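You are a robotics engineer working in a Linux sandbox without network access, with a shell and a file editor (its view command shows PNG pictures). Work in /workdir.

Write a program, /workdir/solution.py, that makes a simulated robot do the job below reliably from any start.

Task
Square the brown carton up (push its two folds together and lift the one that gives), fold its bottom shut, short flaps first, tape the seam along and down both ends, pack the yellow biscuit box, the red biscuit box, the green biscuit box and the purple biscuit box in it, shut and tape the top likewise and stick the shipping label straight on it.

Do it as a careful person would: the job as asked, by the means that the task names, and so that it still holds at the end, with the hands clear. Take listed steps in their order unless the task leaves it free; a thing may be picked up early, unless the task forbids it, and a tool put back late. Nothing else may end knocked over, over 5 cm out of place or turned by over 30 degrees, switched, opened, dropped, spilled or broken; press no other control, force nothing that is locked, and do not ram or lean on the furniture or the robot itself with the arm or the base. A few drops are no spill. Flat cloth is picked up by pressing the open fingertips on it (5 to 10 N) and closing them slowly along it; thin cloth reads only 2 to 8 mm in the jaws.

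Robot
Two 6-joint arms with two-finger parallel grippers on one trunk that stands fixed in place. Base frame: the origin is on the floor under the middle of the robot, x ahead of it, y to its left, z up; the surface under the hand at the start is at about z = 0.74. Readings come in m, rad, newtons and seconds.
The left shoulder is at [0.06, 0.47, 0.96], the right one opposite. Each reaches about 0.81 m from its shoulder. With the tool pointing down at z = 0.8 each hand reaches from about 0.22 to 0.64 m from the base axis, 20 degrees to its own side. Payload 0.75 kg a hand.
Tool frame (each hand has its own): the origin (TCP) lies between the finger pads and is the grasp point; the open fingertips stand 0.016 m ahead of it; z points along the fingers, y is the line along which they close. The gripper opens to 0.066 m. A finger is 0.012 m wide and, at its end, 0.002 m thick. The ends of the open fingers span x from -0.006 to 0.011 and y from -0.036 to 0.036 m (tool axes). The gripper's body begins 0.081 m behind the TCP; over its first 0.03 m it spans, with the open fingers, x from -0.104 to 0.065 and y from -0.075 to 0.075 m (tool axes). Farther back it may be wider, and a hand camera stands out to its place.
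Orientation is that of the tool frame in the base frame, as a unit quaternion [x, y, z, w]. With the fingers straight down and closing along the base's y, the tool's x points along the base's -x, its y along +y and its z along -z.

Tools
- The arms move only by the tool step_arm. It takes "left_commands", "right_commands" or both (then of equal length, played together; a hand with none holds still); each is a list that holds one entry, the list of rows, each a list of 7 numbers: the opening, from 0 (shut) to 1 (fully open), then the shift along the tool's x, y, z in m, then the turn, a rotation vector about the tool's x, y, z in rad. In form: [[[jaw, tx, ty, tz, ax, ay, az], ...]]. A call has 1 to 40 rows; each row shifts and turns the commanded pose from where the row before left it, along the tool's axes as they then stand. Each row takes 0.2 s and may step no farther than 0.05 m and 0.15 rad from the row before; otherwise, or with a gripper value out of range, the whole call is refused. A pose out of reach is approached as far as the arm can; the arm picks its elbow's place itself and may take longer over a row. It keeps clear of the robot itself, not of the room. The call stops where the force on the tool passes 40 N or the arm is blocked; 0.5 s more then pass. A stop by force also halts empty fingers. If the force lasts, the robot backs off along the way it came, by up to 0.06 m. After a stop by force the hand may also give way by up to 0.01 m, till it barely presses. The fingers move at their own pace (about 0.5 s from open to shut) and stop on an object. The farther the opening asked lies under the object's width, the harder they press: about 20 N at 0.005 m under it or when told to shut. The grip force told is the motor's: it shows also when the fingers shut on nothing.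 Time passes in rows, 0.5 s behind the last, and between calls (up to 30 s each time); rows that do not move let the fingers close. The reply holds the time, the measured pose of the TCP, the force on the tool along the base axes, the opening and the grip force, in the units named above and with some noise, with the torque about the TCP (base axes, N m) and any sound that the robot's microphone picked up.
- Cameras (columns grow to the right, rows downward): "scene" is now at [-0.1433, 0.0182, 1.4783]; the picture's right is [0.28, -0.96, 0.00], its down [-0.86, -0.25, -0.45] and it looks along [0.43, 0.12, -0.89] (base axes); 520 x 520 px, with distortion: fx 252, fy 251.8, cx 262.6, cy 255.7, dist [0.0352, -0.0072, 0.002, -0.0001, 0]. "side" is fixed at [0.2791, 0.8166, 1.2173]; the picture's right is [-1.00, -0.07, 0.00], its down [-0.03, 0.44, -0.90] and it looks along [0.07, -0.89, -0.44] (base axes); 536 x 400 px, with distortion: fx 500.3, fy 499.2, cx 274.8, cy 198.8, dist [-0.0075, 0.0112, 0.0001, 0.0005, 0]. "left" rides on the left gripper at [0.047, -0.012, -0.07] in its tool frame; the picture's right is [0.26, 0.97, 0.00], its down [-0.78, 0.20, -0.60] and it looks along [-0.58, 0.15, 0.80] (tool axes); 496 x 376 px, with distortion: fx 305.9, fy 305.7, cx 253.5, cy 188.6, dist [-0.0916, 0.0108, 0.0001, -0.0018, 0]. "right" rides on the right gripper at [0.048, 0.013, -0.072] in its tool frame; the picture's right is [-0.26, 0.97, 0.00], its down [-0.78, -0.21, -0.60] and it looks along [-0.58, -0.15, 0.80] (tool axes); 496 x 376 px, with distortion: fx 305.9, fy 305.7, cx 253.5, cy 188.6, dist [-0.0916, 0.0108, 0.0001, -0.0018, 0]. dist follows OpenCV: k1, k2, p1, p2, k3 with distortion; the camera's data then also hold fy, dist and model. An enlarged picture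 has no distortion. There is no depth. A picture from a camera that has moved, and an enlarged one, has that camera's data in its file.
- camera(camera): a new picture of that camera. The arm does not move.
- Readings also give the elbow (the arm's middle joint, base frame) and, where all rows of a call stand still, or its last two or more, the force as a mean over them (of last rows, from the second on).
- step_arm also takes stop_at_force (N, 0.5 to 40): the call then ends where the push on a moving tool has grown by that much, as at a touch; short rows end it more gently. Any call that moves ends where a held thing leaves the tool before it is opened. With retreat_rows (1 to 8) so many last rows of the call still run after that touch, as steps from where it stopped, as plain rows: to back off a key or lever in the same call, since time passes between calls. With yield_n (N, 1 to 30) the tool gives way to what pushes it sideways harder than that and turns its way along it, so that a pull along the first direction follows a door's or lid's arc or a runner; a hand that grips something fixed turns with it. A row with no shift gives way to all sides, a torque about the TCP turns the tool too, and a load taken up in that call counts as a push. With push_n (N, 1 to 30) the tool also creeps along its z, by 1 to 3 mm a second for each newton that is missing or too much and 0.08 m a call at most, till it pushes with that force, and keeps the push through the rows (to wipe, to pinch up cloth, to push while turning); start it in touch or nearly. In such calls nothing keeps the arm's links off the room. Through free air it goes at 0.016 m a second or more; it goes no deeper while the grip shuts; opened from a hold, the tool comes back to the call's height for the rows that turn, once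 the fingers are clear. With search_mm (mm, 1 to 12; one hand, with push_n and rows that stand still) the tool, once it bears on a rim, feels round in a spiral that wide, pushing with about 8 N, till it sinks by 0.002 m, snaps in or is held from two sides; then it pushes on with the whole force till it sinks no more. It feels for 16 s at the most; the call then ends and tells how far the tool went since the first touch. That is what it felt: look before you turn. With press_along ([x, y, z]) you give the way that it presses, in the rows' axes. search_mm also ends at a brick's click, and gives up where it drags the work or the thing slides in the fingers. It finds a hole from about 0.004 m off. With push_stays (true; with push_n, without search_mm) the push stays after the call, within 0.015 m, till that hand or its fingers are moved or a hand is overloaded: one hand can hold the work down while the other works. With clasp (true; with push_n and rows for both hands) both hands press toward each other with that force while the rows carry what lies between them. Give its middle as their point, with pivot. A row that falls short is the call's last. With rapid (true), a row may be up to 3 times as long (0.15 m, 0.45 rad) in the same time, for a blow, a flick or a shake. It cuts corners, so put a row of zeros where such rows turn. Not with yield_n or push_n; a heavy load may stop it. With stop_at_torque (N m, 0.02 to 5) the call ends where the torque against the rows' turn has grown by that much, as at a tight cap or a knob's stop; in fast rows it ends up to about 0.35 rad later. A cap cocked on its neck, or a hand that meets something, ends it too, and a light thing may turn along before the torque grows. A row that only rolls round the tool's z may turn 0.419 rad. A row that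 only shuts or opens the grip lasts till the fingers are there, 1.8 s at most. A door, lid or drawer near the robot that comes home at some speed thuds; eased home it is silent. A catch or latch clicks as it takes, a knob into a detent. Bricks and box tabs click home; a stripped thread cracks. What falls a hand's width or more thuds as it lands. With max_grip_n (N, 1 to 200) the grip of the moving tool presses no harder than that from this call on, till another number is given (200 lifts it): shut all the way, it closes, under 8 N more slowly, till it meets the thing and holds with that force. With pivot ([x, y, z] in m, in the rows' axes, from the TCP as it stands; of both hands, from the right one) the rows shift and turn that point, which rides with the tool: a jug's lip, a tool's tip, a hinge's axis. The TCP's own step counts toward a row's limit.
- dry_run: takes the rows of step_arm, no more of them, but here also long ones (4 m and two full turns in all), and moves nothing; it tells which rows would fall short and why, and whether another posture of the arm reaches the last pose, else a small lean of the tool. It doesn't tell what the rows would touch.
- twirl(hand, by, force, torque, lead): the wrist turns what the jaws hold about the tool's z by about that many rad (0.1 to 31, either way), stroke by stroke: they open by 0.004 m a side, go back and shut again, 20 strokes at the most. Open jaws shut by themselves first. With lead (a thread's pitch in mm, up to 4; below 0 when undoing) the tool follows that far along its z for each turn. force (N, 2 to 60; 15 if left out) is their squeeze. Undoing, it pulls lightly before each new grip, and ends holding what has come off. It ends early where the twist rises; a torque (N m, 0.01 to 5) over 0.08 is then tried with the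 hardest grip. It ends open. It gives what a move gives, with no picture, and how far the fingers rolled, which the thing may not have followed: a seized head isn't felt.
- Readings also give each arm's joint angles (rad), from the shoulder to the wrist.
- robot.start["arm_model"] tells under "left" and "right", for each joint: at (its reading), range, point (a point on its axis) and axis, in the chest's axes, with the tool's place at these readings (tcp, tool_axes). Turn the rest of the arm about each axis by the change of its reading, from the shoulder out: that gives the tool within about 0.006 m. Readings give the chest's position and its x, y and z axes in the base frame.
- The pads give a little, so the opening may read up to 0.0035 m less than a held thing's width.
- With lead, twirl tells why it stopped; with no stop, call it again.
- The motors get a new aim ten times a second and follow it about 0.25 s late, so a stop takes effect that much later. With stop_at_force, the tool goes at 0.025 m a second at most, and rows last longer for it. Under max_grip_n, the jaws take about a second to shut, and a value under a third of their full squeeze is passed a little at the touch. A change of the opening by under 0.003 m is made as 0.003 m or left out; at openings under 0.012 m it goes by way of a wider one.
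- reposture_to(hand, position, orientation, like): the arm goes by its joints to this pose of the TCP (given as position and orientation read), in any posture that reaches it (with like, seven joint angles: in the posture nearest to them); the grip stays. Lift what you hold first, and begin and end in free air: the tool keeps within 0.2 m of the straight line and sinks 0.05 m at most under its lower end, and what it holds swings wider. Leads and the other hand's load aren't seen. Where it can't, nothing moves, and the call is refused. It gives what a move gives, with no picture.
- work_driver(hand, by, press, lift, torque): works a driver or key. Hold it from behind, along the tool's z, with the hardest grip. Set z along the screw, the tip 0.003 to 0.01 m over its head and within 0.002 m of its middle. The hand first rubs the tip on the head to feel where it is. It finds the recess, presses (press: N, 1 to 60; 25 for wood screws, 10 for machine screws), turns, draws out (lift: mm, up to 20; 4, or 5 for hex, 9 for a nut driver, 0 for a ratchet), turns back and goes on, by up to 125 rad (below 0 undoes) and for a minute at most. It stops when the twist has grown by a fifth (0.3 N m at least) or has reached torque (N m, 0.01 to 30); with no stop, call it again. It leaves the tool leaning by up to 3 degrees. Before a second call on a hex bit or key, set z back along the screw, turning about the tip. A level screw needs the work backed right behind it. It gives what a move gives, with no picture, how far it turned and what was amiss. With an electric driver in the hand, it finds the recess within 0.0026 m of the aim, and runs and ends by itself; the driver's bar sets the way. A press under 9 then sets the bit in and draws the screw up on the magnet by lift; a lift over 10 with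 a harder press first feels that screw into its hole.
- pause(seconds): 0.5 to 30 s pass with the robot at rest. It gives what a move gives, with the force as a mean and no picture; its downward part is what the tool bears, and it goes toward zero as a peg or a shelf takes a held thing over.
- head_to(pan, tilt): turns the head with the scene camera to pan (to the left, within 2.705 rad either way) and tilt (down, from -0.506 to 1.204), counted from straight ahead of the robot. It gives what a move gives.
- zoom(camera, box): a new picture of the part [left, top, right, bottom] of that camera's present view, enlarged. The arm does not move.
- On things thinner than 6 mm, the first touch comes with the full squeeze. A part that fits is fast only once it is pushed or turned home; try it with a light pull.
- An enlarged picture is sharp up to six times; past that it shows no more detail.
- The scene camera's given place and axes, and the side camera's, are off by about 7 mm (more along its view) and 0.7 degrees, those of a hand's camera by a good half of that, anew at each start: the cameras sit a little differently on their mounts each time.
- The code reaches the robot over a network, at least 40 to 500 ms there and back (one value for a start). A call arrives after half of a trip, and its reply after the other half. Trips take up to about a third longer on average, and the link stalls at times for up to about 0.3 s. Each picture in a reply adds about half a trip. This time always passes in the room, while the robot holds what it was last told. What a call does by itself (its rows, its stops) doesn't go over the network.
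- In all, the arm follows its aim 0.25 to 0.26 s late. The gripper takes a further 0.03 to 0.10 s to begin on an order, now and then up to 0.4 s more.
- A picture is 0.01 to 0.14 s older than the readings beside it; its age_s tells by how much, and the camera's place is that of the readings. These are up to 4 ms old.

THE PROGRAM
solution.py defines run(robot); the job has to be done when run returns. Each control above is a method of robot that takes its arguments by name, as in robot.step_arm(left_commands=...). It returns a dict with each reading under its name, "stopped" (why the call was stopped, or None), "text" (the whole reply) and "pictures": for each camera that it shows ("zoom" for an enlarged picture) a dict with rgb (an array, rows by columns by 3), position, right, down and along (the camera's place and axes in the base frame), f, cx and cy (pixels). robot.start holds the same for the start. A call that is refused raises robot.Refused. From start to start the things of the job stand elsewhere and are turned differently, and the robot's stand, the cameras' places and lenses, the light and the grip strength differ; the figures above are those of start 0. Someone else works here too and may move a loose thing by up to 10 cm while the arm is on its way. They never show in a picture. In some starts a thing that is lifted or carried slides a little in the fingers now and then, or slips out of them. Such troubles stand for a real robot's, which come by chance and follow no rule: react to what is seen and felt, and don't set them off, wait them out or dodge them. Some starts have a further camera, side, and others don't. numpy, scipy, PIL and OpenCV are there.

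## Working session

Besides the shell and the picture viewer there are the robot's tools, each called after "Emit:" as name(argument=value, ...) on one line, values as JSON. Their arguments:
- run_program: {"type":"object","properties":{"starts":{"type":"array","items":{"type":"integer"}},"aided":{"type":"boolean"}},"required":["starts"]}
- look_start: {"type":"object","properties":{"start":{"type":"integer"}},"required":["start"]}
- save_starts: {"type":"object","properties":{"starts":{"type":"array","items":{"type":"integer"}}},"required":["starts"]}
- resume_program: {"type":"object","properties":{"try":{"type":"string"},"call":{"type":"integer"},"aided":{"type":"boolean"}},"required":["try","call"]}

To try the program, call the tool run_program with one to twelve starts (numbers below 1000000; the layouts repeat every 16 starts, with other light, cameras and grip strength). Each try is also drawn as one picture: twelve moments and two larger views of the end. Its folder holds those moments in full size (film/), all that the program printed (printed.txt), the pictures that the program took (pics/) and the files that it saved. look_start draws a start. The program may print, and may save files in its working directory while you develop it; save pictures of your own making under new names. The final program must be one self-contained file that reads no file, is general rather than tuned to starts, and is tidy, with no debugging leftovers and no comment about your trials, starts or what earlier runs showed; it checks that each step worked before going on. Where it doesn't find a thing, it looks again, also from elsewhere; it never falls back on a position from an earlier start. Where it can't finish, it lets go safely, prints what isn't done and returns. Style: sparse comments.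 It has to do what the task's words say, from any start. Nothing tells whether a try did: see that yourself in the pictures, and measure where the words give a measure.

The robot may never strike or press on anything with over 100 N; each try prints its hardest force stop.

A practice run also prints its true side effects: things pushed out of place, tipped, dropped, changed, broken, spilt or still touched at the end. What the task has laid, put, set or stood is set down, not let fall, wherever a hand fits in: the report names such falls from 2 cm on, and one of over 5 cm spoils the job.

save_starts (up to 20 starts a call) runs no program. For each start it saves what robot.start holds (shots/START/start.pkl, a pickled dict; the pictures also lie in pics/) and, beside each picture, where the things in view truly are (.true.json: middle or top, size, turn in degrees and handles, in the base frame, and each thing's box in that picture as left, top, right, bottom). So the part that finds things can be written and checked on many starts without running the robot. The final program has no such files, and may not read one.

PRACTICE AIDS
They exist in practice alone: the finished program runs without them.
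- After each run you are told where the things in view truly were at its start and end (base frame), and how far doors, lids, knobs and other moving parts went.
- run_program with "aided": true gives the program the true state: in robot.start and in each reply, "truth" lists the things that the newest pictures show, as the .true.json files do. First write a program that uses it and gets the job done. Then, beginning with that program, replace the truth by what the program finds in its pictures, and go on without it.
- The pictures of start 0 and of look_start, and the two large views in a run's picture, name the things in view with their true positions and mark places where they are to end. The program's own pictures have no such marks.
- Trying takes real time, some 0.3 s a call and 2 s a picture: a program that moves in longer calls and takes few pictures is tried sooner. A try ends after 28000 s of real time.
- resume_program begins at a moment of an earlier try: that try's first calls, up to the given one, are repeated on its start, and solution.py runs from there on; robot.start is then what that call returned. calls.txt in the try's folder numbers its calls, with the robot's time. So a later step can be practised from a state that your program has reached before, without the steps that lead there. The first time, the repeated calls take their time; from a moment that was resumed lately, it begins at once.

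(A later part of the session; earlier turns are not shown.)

View /workdir/runs/131_start98/film.png

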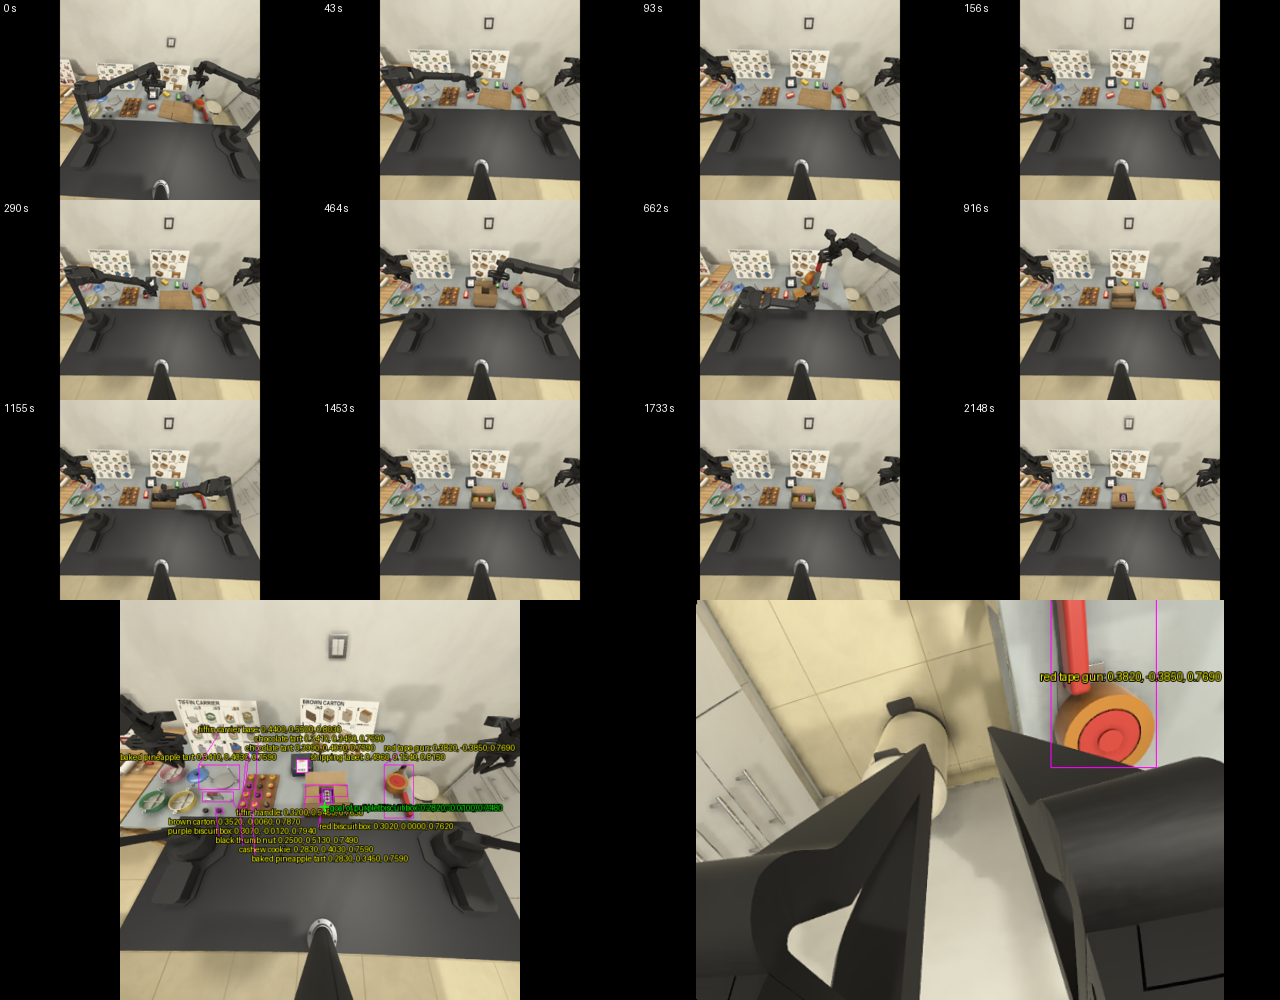

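View /workdir/runs/131_start101/film.png

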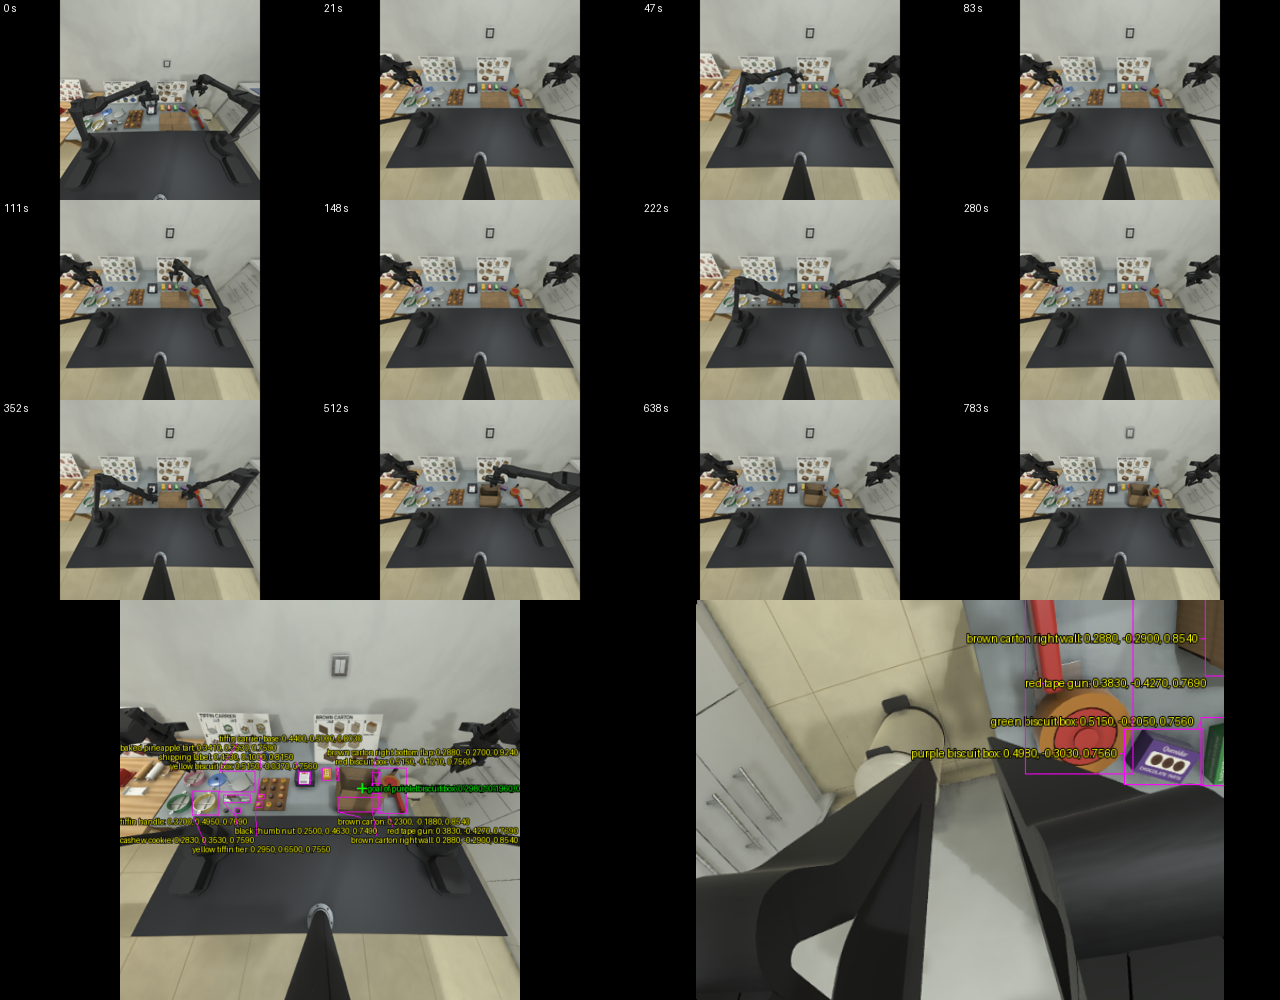

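```bash
cd /workdir; sed -n 260,480p src/plan.py
```

```text
        if min(self.flaps[::2]) < 28:
            raise Failed("the long flaps did not fold")

    def shift(self, D):
        self.perform(Job.slide, [(self.C, D, pitch) for pitch in (9, 20, 30)])
        self.rig.park()
        self.look(D)

    def tape(self):
        def rehearse(job, D):
            job.shift(D)
            job.tape_here()

        self.look(None, self.flaps, AJAR, (70, 85, 70, 85))
        if self.rating(Job.tape_here, ()) < 0.1:
            self.shift(*self.plan(rehearse, taping_places(self.C)[:30]))
        self.tape_here()

    def tape_here(self):
        def press_and_tack(job, pitch, yaw):
            job.press_shut(C, pitch, yaw)
            if apart(C, job.look(None, SHUT)) > 0.012:
                raise Failed("the fingers missed a flap")
            job.take_gun(G)
            job.tack(job.C)

        def pin_and_strip(job, pitch, yaw):
            job.hold_aside(job.C, pitch, yaw)
            for _ in range(3):
                if job.strip(job.look(None, SHUT)):
                    break

        C, G = self.C, self.find_gun()
        ways = ranked(lambda pitch, yaw: abs(pitch - 32) + 0.5 * abs(yaw), (35, 28, 42, 23), (0, 8, -8, 15, -15, 25, -25))
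        self.perform(press_and_tack, ways)
        self.perform(pin_and_strip, [(pitch, yaw) for pitch in (36, 30, 42) for yaw in (70, 55, 85)])
        self.put_gun_back()
        self.lift_off("left")
        self.rig.park()
        self.sight.gun()
        self.look(None, SHUT, AJAR)
        if min(self.flaps[::2]) < 55:
            raise Failed("the tape does not hold the flaps")
        for place in self.sight.untaped(self.C):
            raise Failed(f"the {place} is not taped")

    def put_gun_back(self):
        middle = at(self.G, [0.093, 0, 0])
        self.perform(Job.return_gun, [(motion(middle, -0.015, 0, 0, 0, 0, yaw) @ self.G,) for yaw in (0, -5, -10, 5, -15)])

    def tip_over(self):
        def tip(job, D, *clasp):
            job.slide(C, D)
            job.rig.park()
            job.C = job.look(D, SHUT)
            job.next = flat(0.335, job.C[1, 3], TABLE, yaw_of(job.C))
            job.lay_down(job.C, 0.335, *clasp)
            job.rig.park()
            job.C, _ = job.sight.lying(job.next, 90, SHUT)

        def rehearse(job, *choice):
            tip(job, *choice)
            job.top_up()

        if self.next is not None and self.sight.has_become(lying_parts(*place_of(self.next), 90, SHUT)):
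            self.C, _ = self.sight.lying(self.next, 90, SHUT)
        else:
            C = self.look(None, SHUT)
            places = ranked(lambda y, yaw, clasp: abs(y + 0.01) + 0.004 * abs(yaw) + 0.006 * clasp[0] + 3 * clasp[1],
                            steps(-0.13, 0.11, 0.02), (0, -8, 8), ((6, 0), (10, 0), (10, 0.008)))
            tip(self, *self.plan(rehearse, [(flat(0.335, y, C[2, 3], yaw), *clasp) for y, yaw, clasp in places]))

    def top_up(self):
        def reach_boxes(job):
            job.open_wide()
            job.rig.fits(Block(job.rig.room["carton"].T, 2 * job.rig.room["carton"].half + 0.025))
            job.rig.in_the_way |= {name for name, box in job.rig.room.items()
                                   if name in BISCUITS and not any(grips(box, job.around(*BISCUITS), FETCHING))}

        places = ranked(lambda x, y: abs(x - 0.275) + abs(y + 0.015), (0.275, 0.29), steps(-0.06, 0.03, 0.015))
        self.stand_up(SHUT, [flat(x, y, RIGHT_WAY_UP, 0) for x, y in places], reach_boxes)

    def open_wide(self):
        self.look(None, OPEN, FLARED)
        if self.flaps[0] > -20:
            self.flare(self.C, -self.flaps[0])
            self.look(None, FLARED, OPEN)
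        if self.flaps[0] > -20:
            raise Failed("the far flap springs back")

    def stow(self, hand, slot):
        self.perform(Job.put_in, [(hand, self.C, SLOTS[slot], self.stack if slot == 3 else 0.0065, lean) for lean in (18, 22, 14)])
        self.rig.park(hand)

    def centre_box(self, name):
        """The short flaps have to pass the top box on both sides; returns whether there was nothing to do."""
        self.sight.last[name][:3] = place_of(self.C)
        try:
            box = self.sight.biscuit(name, TABLE + self.stack)
        except Failed:
            return True
        self.note("top box", inv(self.C) @ box.T, np.abs(at(inv(self.C), box.points())[:, 1]).max())
        if np.abs(at(inv(self.C), box.points())[:, 1]).max() > 0.033:
            for hand, grip in grips(box, self.sight.seen["carton"], PACKING, 0.004):
                self.pick(name, hand, grip)
                self.stow(hand, 3)
                return False
        del self.rig.room[name], self.sight.seen[name]
        return True

    def pack(self):
        def put(job, hand, grip):
            job.note("packing", name, hand, np.round(grip[:3, 2], 2))
            job.top = name
            job.pick(name, hand, grip)
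            if len(job.packed) == 1:
                job.stack = 0.005 + 2 * box.half[2]
            job.stow(hand, len(job.packed))

        def fetch(job):
            """Pack the next box; if no hand can take it for that, first move it or a neighbour. False if none can be moved."""
            ways = job.ways_to_take(name, PACKING)
            for way in ways:
                if job.rating(put, way) > 0.1:
                    put(job, *way)
                    return True
            for _, grip in islice(grips(box, job.around(*BISCUITS), PACKING + FETCHING), not ways):
                needed = hand_points(box.T @ grip, 1)
                for other in [other for other in boxes if other == name or boxes[other].gap(needed) < 0.015]:
                    if job.set_aside(other, job.around(other) + [home], needed * (other != name)):
                        return True
            return False

        def rehearse(job, D):
            job.shift(D)
            job.rig.fits(Block(job.rig.room["carton"].T, 2 * job.rig.room["carton"].half + 0.012))
            if not fetch(job):
                raise Failed(f"the {name} box is out of reach")

        home = self.rig.room["carton"]
        for _ in range(4 * len(BISCUITS)):
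            C = self.look()
            self.packed = self.packed | self.sight.contents(C)
            if len(self.packed) == len(BISCUITS):
                return any(self.centre_box(self.top) for _ in range(3))
            boxes = {name: self.sight.biscuit(name) for name in BISCUITS if name not in self.packed}
            name, box = next(iter(boxes.items()))
            if not (fetch(self) or self.free_box(name)):
                places = ranked(lambda x, y: abs(x - 0.28) + abs(y + 0.015), (0.28, 0.3), steps(-0.1, 0.08, 0.02))
                (D,), merit = self.choose(rehearse, [(flat(x, y, C[2, 3], 0),) for x, y in places])
                if merit < 0.1:
                    raise Failed(f"the {name} box is out of reach")
                self.shift(D)
        raise Failed("the boxes do not stay in the carton")

    def stick_label(self):
        def stick(job, pitch, yaw):
            job.peel(L, pitch, yaw)
            lay(job, yaw)

        def lay(job, yaw):
            C = job.look(None, SHUT)
            ways = ranked(lambda side, slope, roll: 5 * side + slope + 2 * roll, (-1, 1), (25, 32, 39), (0, 7, 14, 21) if yaw else (0,))
            job.perform(Job.lay_label, [(place(C, side), yaw, slope, -roll * np.sign(yaw)) for side, slope, roll in ways])
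            job.rig.park()

        def place(C, side):
            return C @ flat(0.033 * side, 0, 0.003, -90)

        def stuck():
            C = self.look(None, SHUT)
            return [place(C, side) for side in (-1, 1) if self.sight.whiteness(place(C, side), *LABEL[:2]) > 0.25]

        if self.label_yaw is not None and not self.sight.on_feeder():
            lay(self, self.label_yaw)
        elif not stuck():
            L = self.sight.label()
            self.perform(stick, ranked(lambda pitch, yaw: abs(pitch - 30) + abs(yaw), (30, 24, 36, 42), steps(-60, 30, 15)))
        for goal in stuck()[:1]:
            del self.sight.seen["carton"]
            if abs(wrap(yaw_of(self.sight.loose_label(goal, 0.008, 8)) - yaw_of(goal))) > 8:
                raise Failed("the label is stuck on crookedly")
            return
        raise Failed("the label is not on the carton")


SLOTS = (0.053,), (-0.016, 0.02, 0.007), (-0.054,), (0.0,)
WORK = {"finding the things": Job.prepare, "squaring the carton": Job.square_up, "standing it bottom up": Job.bottom_up,
        "folding the bottom": Job.fold, "taping the bottom": Job.tape, "tipping it over": Job.tip_over,
        "standing it top up": Job.top_up, "opening it wide": Job.open_wide, "packing the boxes": Job.pack,
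        "folding the top": Job.fold, "taping the top": Job.tape, "sticking the label on": Job.stick_label}


def run(robot):
    rig = Rig(robot)
    carry_out(Job(rig, Sight(rig)), 0)


def carry_out(job, first):
    names, work = list(WORK), list(WORK.values())
    packing, mishaps = work.index(Job.pack), (Failed, job.rig.robot.Refused, ValueError, IndexError, KeyError)
    for n in range(first, len(work)):
        job.next, job.creased = None, False
        for attempt in range(5):
            job.note("step", n, attempt)
            try:
                if 0 < n < packing:
                    job.watch()
                    job.make_room(*work[n:packing if n == 1 else n + 1])
                work[n](job)
                break
            except mishaps as trouble:
                why = str(trouble)
                job.note("trouble", trouble)
                print(f"While {names[n]}: {why}.")
                with suppress(*mishaps):
                    job.recover()
        else:
            print(f"Stopped because {why}. Not done: {', '.join(names[n:])}.")
            return
    print("Done.")
```

```bash
cd /workdir; ls runs/131_start98/pics | grep -v json | tail -50 | tr '\n' ' '; echo; ls runs/131_start101/pics | grep -v json | tail -50| tr '\n' ' '; echo; tail -150 runs/131_start101/calls.txt | cut -c1-120 | head -60
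```

```text
579_zoom.png 584_zoom.png 589_left.png 599_zoom.png 600_zoom.png 601_zoom.png 606_right.png 608_zoom.png 609_zoom.png 610_zoom.png 614_zoom.png 617_right.png 630_zoom.png 631_zoom.png 632_zoom.png 636_right.png 642_left.png 644_zoom.png 645_zoom.png 649_zoom.png 653_right.png 669_zoom.png 670_zoom.png 671_zoom.png 676_right.png 678_zoom.png 679_zoom.png 680_zoom.png 681_zoom.png 682_zoom.png 687_right.png 692_left.png 698_zoom.png 707_zoom.png 708_zoom.png 709_zoom.png 714_right.png 720_zoom.png 736_zoom.png 737_zoom.png 738_zoom.png 743_zoom.png 758_zoom.png 763_zoom.png 777_zoom.png 778_zoom.png 779_zoom.png 786_zoom.png 802_zoom.png 807_zoom.png 
275_zoom.png 276_zoom.png 277_zoom.png 278_zoom.png 283_zoom.png 297_zoom.png 298_zoom.png 299_zoom.png 300_zoom.png 301_zoom.png 302_zoom.png 303_zoom.png 305_zoom.png 310_zoom.png 323_zoom.png 324_zoom.png 325_zoom.png 333_zoom.png 350_zoom.png 351_zoom.png 352_zoom.png 353_zoom.png 354_zoom.png 355_zoom.png 356_zoom.png 360_zoom.png 375_zoom.png 376_zoom.png 377_zoom.png 378_zoom.png 379_zoom.png 380_zoom.png 381_zoom.png 387_zoom.png 403_zoom.png 404_zoom.png 405_zoom.png 406_zoom.png 407_zoom.png 408_zoom.png 409_zoom.png 413_zoom.png 430_zoom.png 431_zoom.png 432_zoom.png 433_zoom.png 434_zoom.png 435_zoom.png 437_zoom.png 442_zoom.png 
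259 427.7 s step_arm
260 431.3 s step_arm
261 431.5 s zoom
262 432.0 s zoom
263 432.3 s zoom
264 432.6 s zoom
265 432.8 s zoom
266 433.1 s zoom
267 433.5 s zoom
268 434.8 s pause
269 436.0 s zoom
270 438.2 s step_arm
271 441.8 s step_arm
272 445.3 s step_arm
273 445.4 s zoom
274 447.1 s step_arm
275 448.2 s step_arm
276 449.3 s step_arm
277 450.3 s step_arm
278 453.6 s step_arm
279 484.2 s pause
280 504.8 s pause
281 507.3 s step_arm
282 511.6 s step_arm
283 515.6 s step_arm
284 515.8 s zoom
285 517.3 s zoom
286 534.0 s zoom
287 536.2 s pause
288 538.0 s step_arm
289 543.5 s step_arm
290 547.7 s step_arm
291 548.9 s reposture_to
292 551.9 s step_arm
293 552.1 s zoom
294 553.8 s step_arm
295 554.9 s step_arm
296 555.9 s step_arm
297 557.0 s step_arm
298 558.6 s step_arm
299 560.0 s step_arm
300 561.3 s step_arm
301 562.7 s step_arm
302 564.1 s step_arm
303 565.6 s step_arm
304 567.0 s step_arm
305 568.5 s step_arm
306 569.9 s step_arm
307 575.1 s step_arm
308 582.2 s step_arm
309 582.4 s zoom
310 582.6 s zoom
311 582.9 s zoom
312 583.2 s zoom
313 583.5 s zoom
314 583.8 s zoom
315 585.1 s zoom
316 589.2 s step_arm
317 595.9 s step_arm
318 602.9 s step_arm
```

```bash
cd /workdir; R=runs/131_start101/pics; ls $R | grep -v json | sed -n '1,200p' | tr '\n' ' ' | tail -c 1500; python3 mont.py 4 400 $R/{237,238,239,240,241,242,243,244,245,246,247,248,249,250,251,252,253,254,255,256,257,258,259,260,261,262,263,264,265,266,267,268,269,270,271,272,273,274,275,276,277,278,283,297,305,310}_zoom.png 2>&1 | tail -2; cat mont.py; sed -n 1,20p runs/131_start101/calls.txt
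```

```text
m.png 029_zoom.png 030_zoom.png 035_left.png 038_left.png 042_left.png 045_left.png 049_left.png 053_left.png 057_left.png 061_left.png 064_left.png 068_left.png 071_left.png 075_left.png 080_right.png 084_right.png 087_right.png 091_right.png 094_right.png 098_right.png 102_right.png 105_right.png 109_right.png 113_right.png 117_right.png 120_right.png 123_zoom.png 124_zoom.png 125_zoom.png 126_zoom.png 127_zoom.png 128_zoom.png 129_zoom.png 130_zoom.png 131_zoom.png 132_zoom.png 133_zoom.png 135_zoom.png 136_zoom.png 137_zoom.png 138_zoom.png 139_zoom.png 141_zoom.png 153_zoom.png 183_zoom.png 184_zoom.png 185_zoom.png 186_zoom.png 187_zoom.png 188_zoom.png 190_zoom.png 199_zoom.png 218_zoom.png 219_zoom.png 220_zoom.png 221_zoom.png 222_zoom.png 223_zoom.png 224_zoom.png 234_zoom.png 271_zoom.png 272_zoom.png 273_zoom.png 274_zoom.png 275_zoom.png 276_zoom.png 277_zoom.png 278_zoom.png 283_zoom.png 297_zoom.png 298_zoom.png 299_zoom.png 300_zoom.png 301_zoom.png 302_zoom.png 303_zoom.png 305_zoom.png 310_zoom.png 323_zoom.png 324_zoom.png 325_zoom.png 333_zoom.png 350_zoom.png 351_zoom.png 352_zoom.png 353_zoom.png 354_zoom.png 355_zoom.png 356_zoom.png 360_zoom.png 375_zoom.png 376_zoom.png 377_zoom.png 378_zoom.png 379_zoom.png 380_zoom.png 381_zoom.png 387_zoom.png 403_zoom.png 404_zoom.png 405_zoom.png 406_zoom.png 407_zoom.png 408_zoom.png 409_zoom.png 413_zoom.png 430_zoom.png 431_zoom.png 432_zoom.png 433_zoom.png 434_zoom.png 435_zoom.png 437_zoom.png 442_zoom.png     fp = builtins.open(filename, "rb")
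FileNotFoundError: [Errno 2] No such file or directory: 'runs/131_start101/pics/237_zoom.png'
import sys
from PIL import Image, ImageDraw
def mont(files, out, cols=3, w=None):
    ims=[Image.open(f).convert('RGB') if isinstance(f,str) else f for f in files]
    if w: ims=[im.resize((w,int(im.height*w/im.width)),Image.LANCZOS) for im in ims]
    cw=max(i.width for i in ims); ch=max(i.height for i in ims)
    rows=(len(ims)+cols-1)//cols
    W=Image.new('RGB',(cw*min(cols,len(ims)),ch*rows))
    for k,im in enumerate(ims):
        if isinstance(files[k],str): ImageDraw.Draw(im).text((3,3),files[k].split('/')[-1],fill=(255,255,0))
        W.paste(im,((k%cols)*cw,(k//cols)*ch))
    W.save(out)
if __name__=='__main__':
    mont(sys.argv[3:], 'tmp/m.png', int(sys.argv[1]), int(sys.argv[2]) or None)
1 0.9 s step_arm
2 4.9 s step_arm
3 7.4 s step_arm
4 8.7 s head_to
5 8.8 s camera
6 9.1 s zoom
7 9.3 s zoom
8 9.5 s zoom
9 9.7 s zoom
10 9.9 s zoom
11 10.8 s zoom
12 12.0 s zoom
13 12.4 s zoom
14 13.2 s zoom
15 13.6 s zoom
16 15.5 s zoom
17 16.2 s zoom
18 17.9 s zoom
19 18.5 s zoom
20 20.3 s zoom
```

```bash
cd /workdir; R=runs/131_start101/pics; python3 mont.py 4 380 $R/{271,275,278,283,297,303,305,310,323,325,333,350,356,360,375,381}_zoom.png
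```

```text
(no output)
```

View /workdir/tmp/m.png

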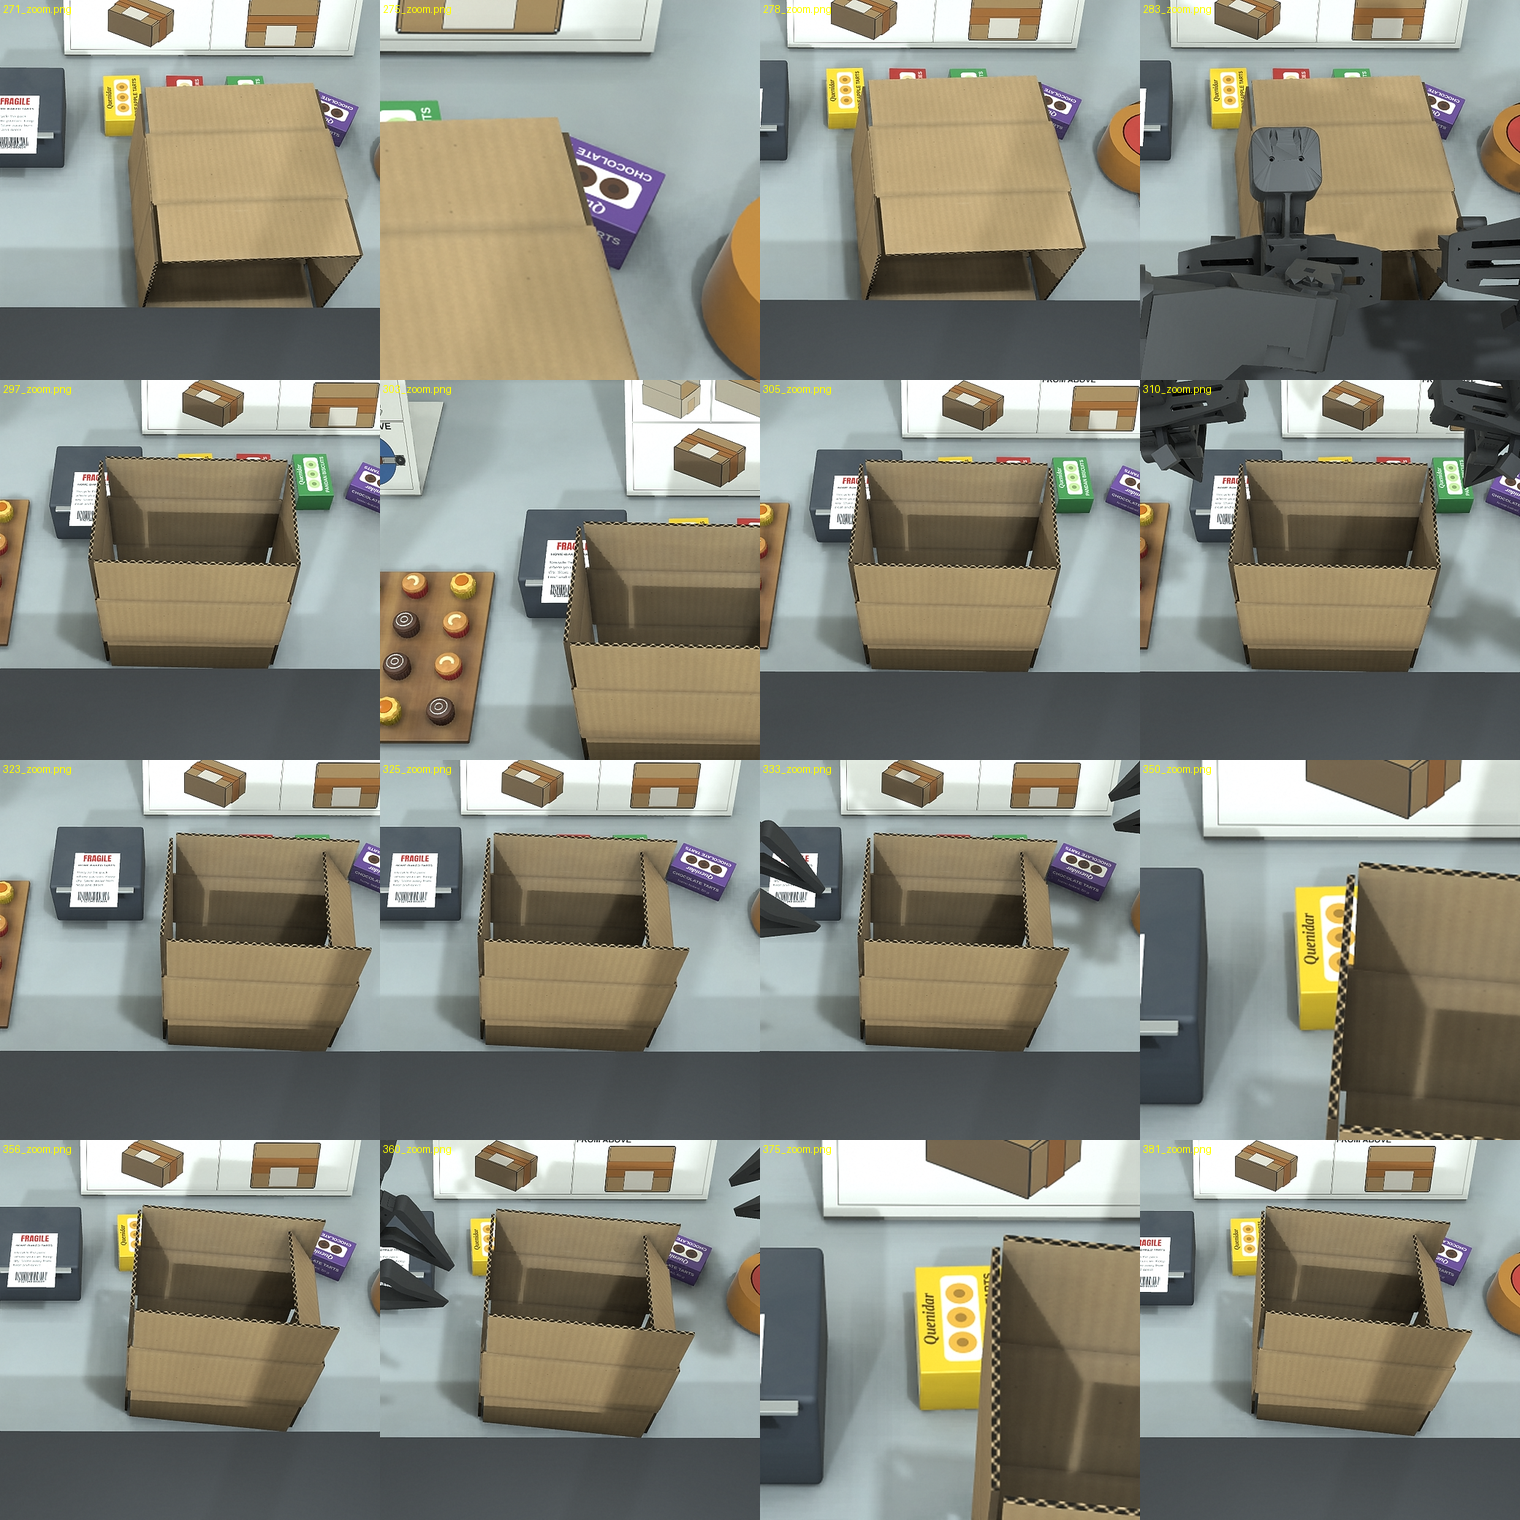

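```bash
cd /workdir; R=runs/131_start98/pics; ls $R | grep -v json | tail -75 | tr '\n' ' '; python3 mont.py 4 380 $R/{678,682,698,707,708,709,720,736,737,738,743,758,763,777,786,807}_zoom.png
```

```text
505_zoom.png 506_zoom.png 512_zoom.png 524_zoom.png 525_zoom.png 526_zoom.png 531_right.png 536_left.png 538_zoom.png 540_zoom.png 541_zoom.png 545_right.png 548_zoom.png 549_zoom.png 550_zoom.png 551_zoom.png 552_zoom.png 556_zoom.png 561_right.png 573_zoom.png 574_zoom.png 575_zoom.png 576_zoom.png 577_zoom.png 578_zoom.png 579_zoom.png 584_zoom.png 589_left.png 599_zoom.png 600_zoom.png 601_zoom.png 606_right.png 608_zoom.png 609_zoom.png 610_zoom.png 614_zoom.png 617_right.png 630_zoom.png 631_zoom.png 632_zoom.png 636_right.png 642_left.png 644_zoom.png 645_zoom.png 649_zoom.png 653_right.png 669_zoom.png 670_zoom.png 671_zoom.png 676_right.png 678_zoom.png 679_zoom.png 680_zoom.png 681_zoom.png 682_zoom.png 687_right.png 692_left.png 698_zoom.png 707_zoom.png 708_zoom.png 709_zoom.png 714_right.png 720_zoom.png 736_zoom.png 737_zoom.png 738_zoom.png 743_zoom.png 758_zoom.png 763_zoom.png 777_zoom.png 778_zoom.png 779_zoom.png 786_zoom.png 802_zoom.png 807_zoom.png 
```

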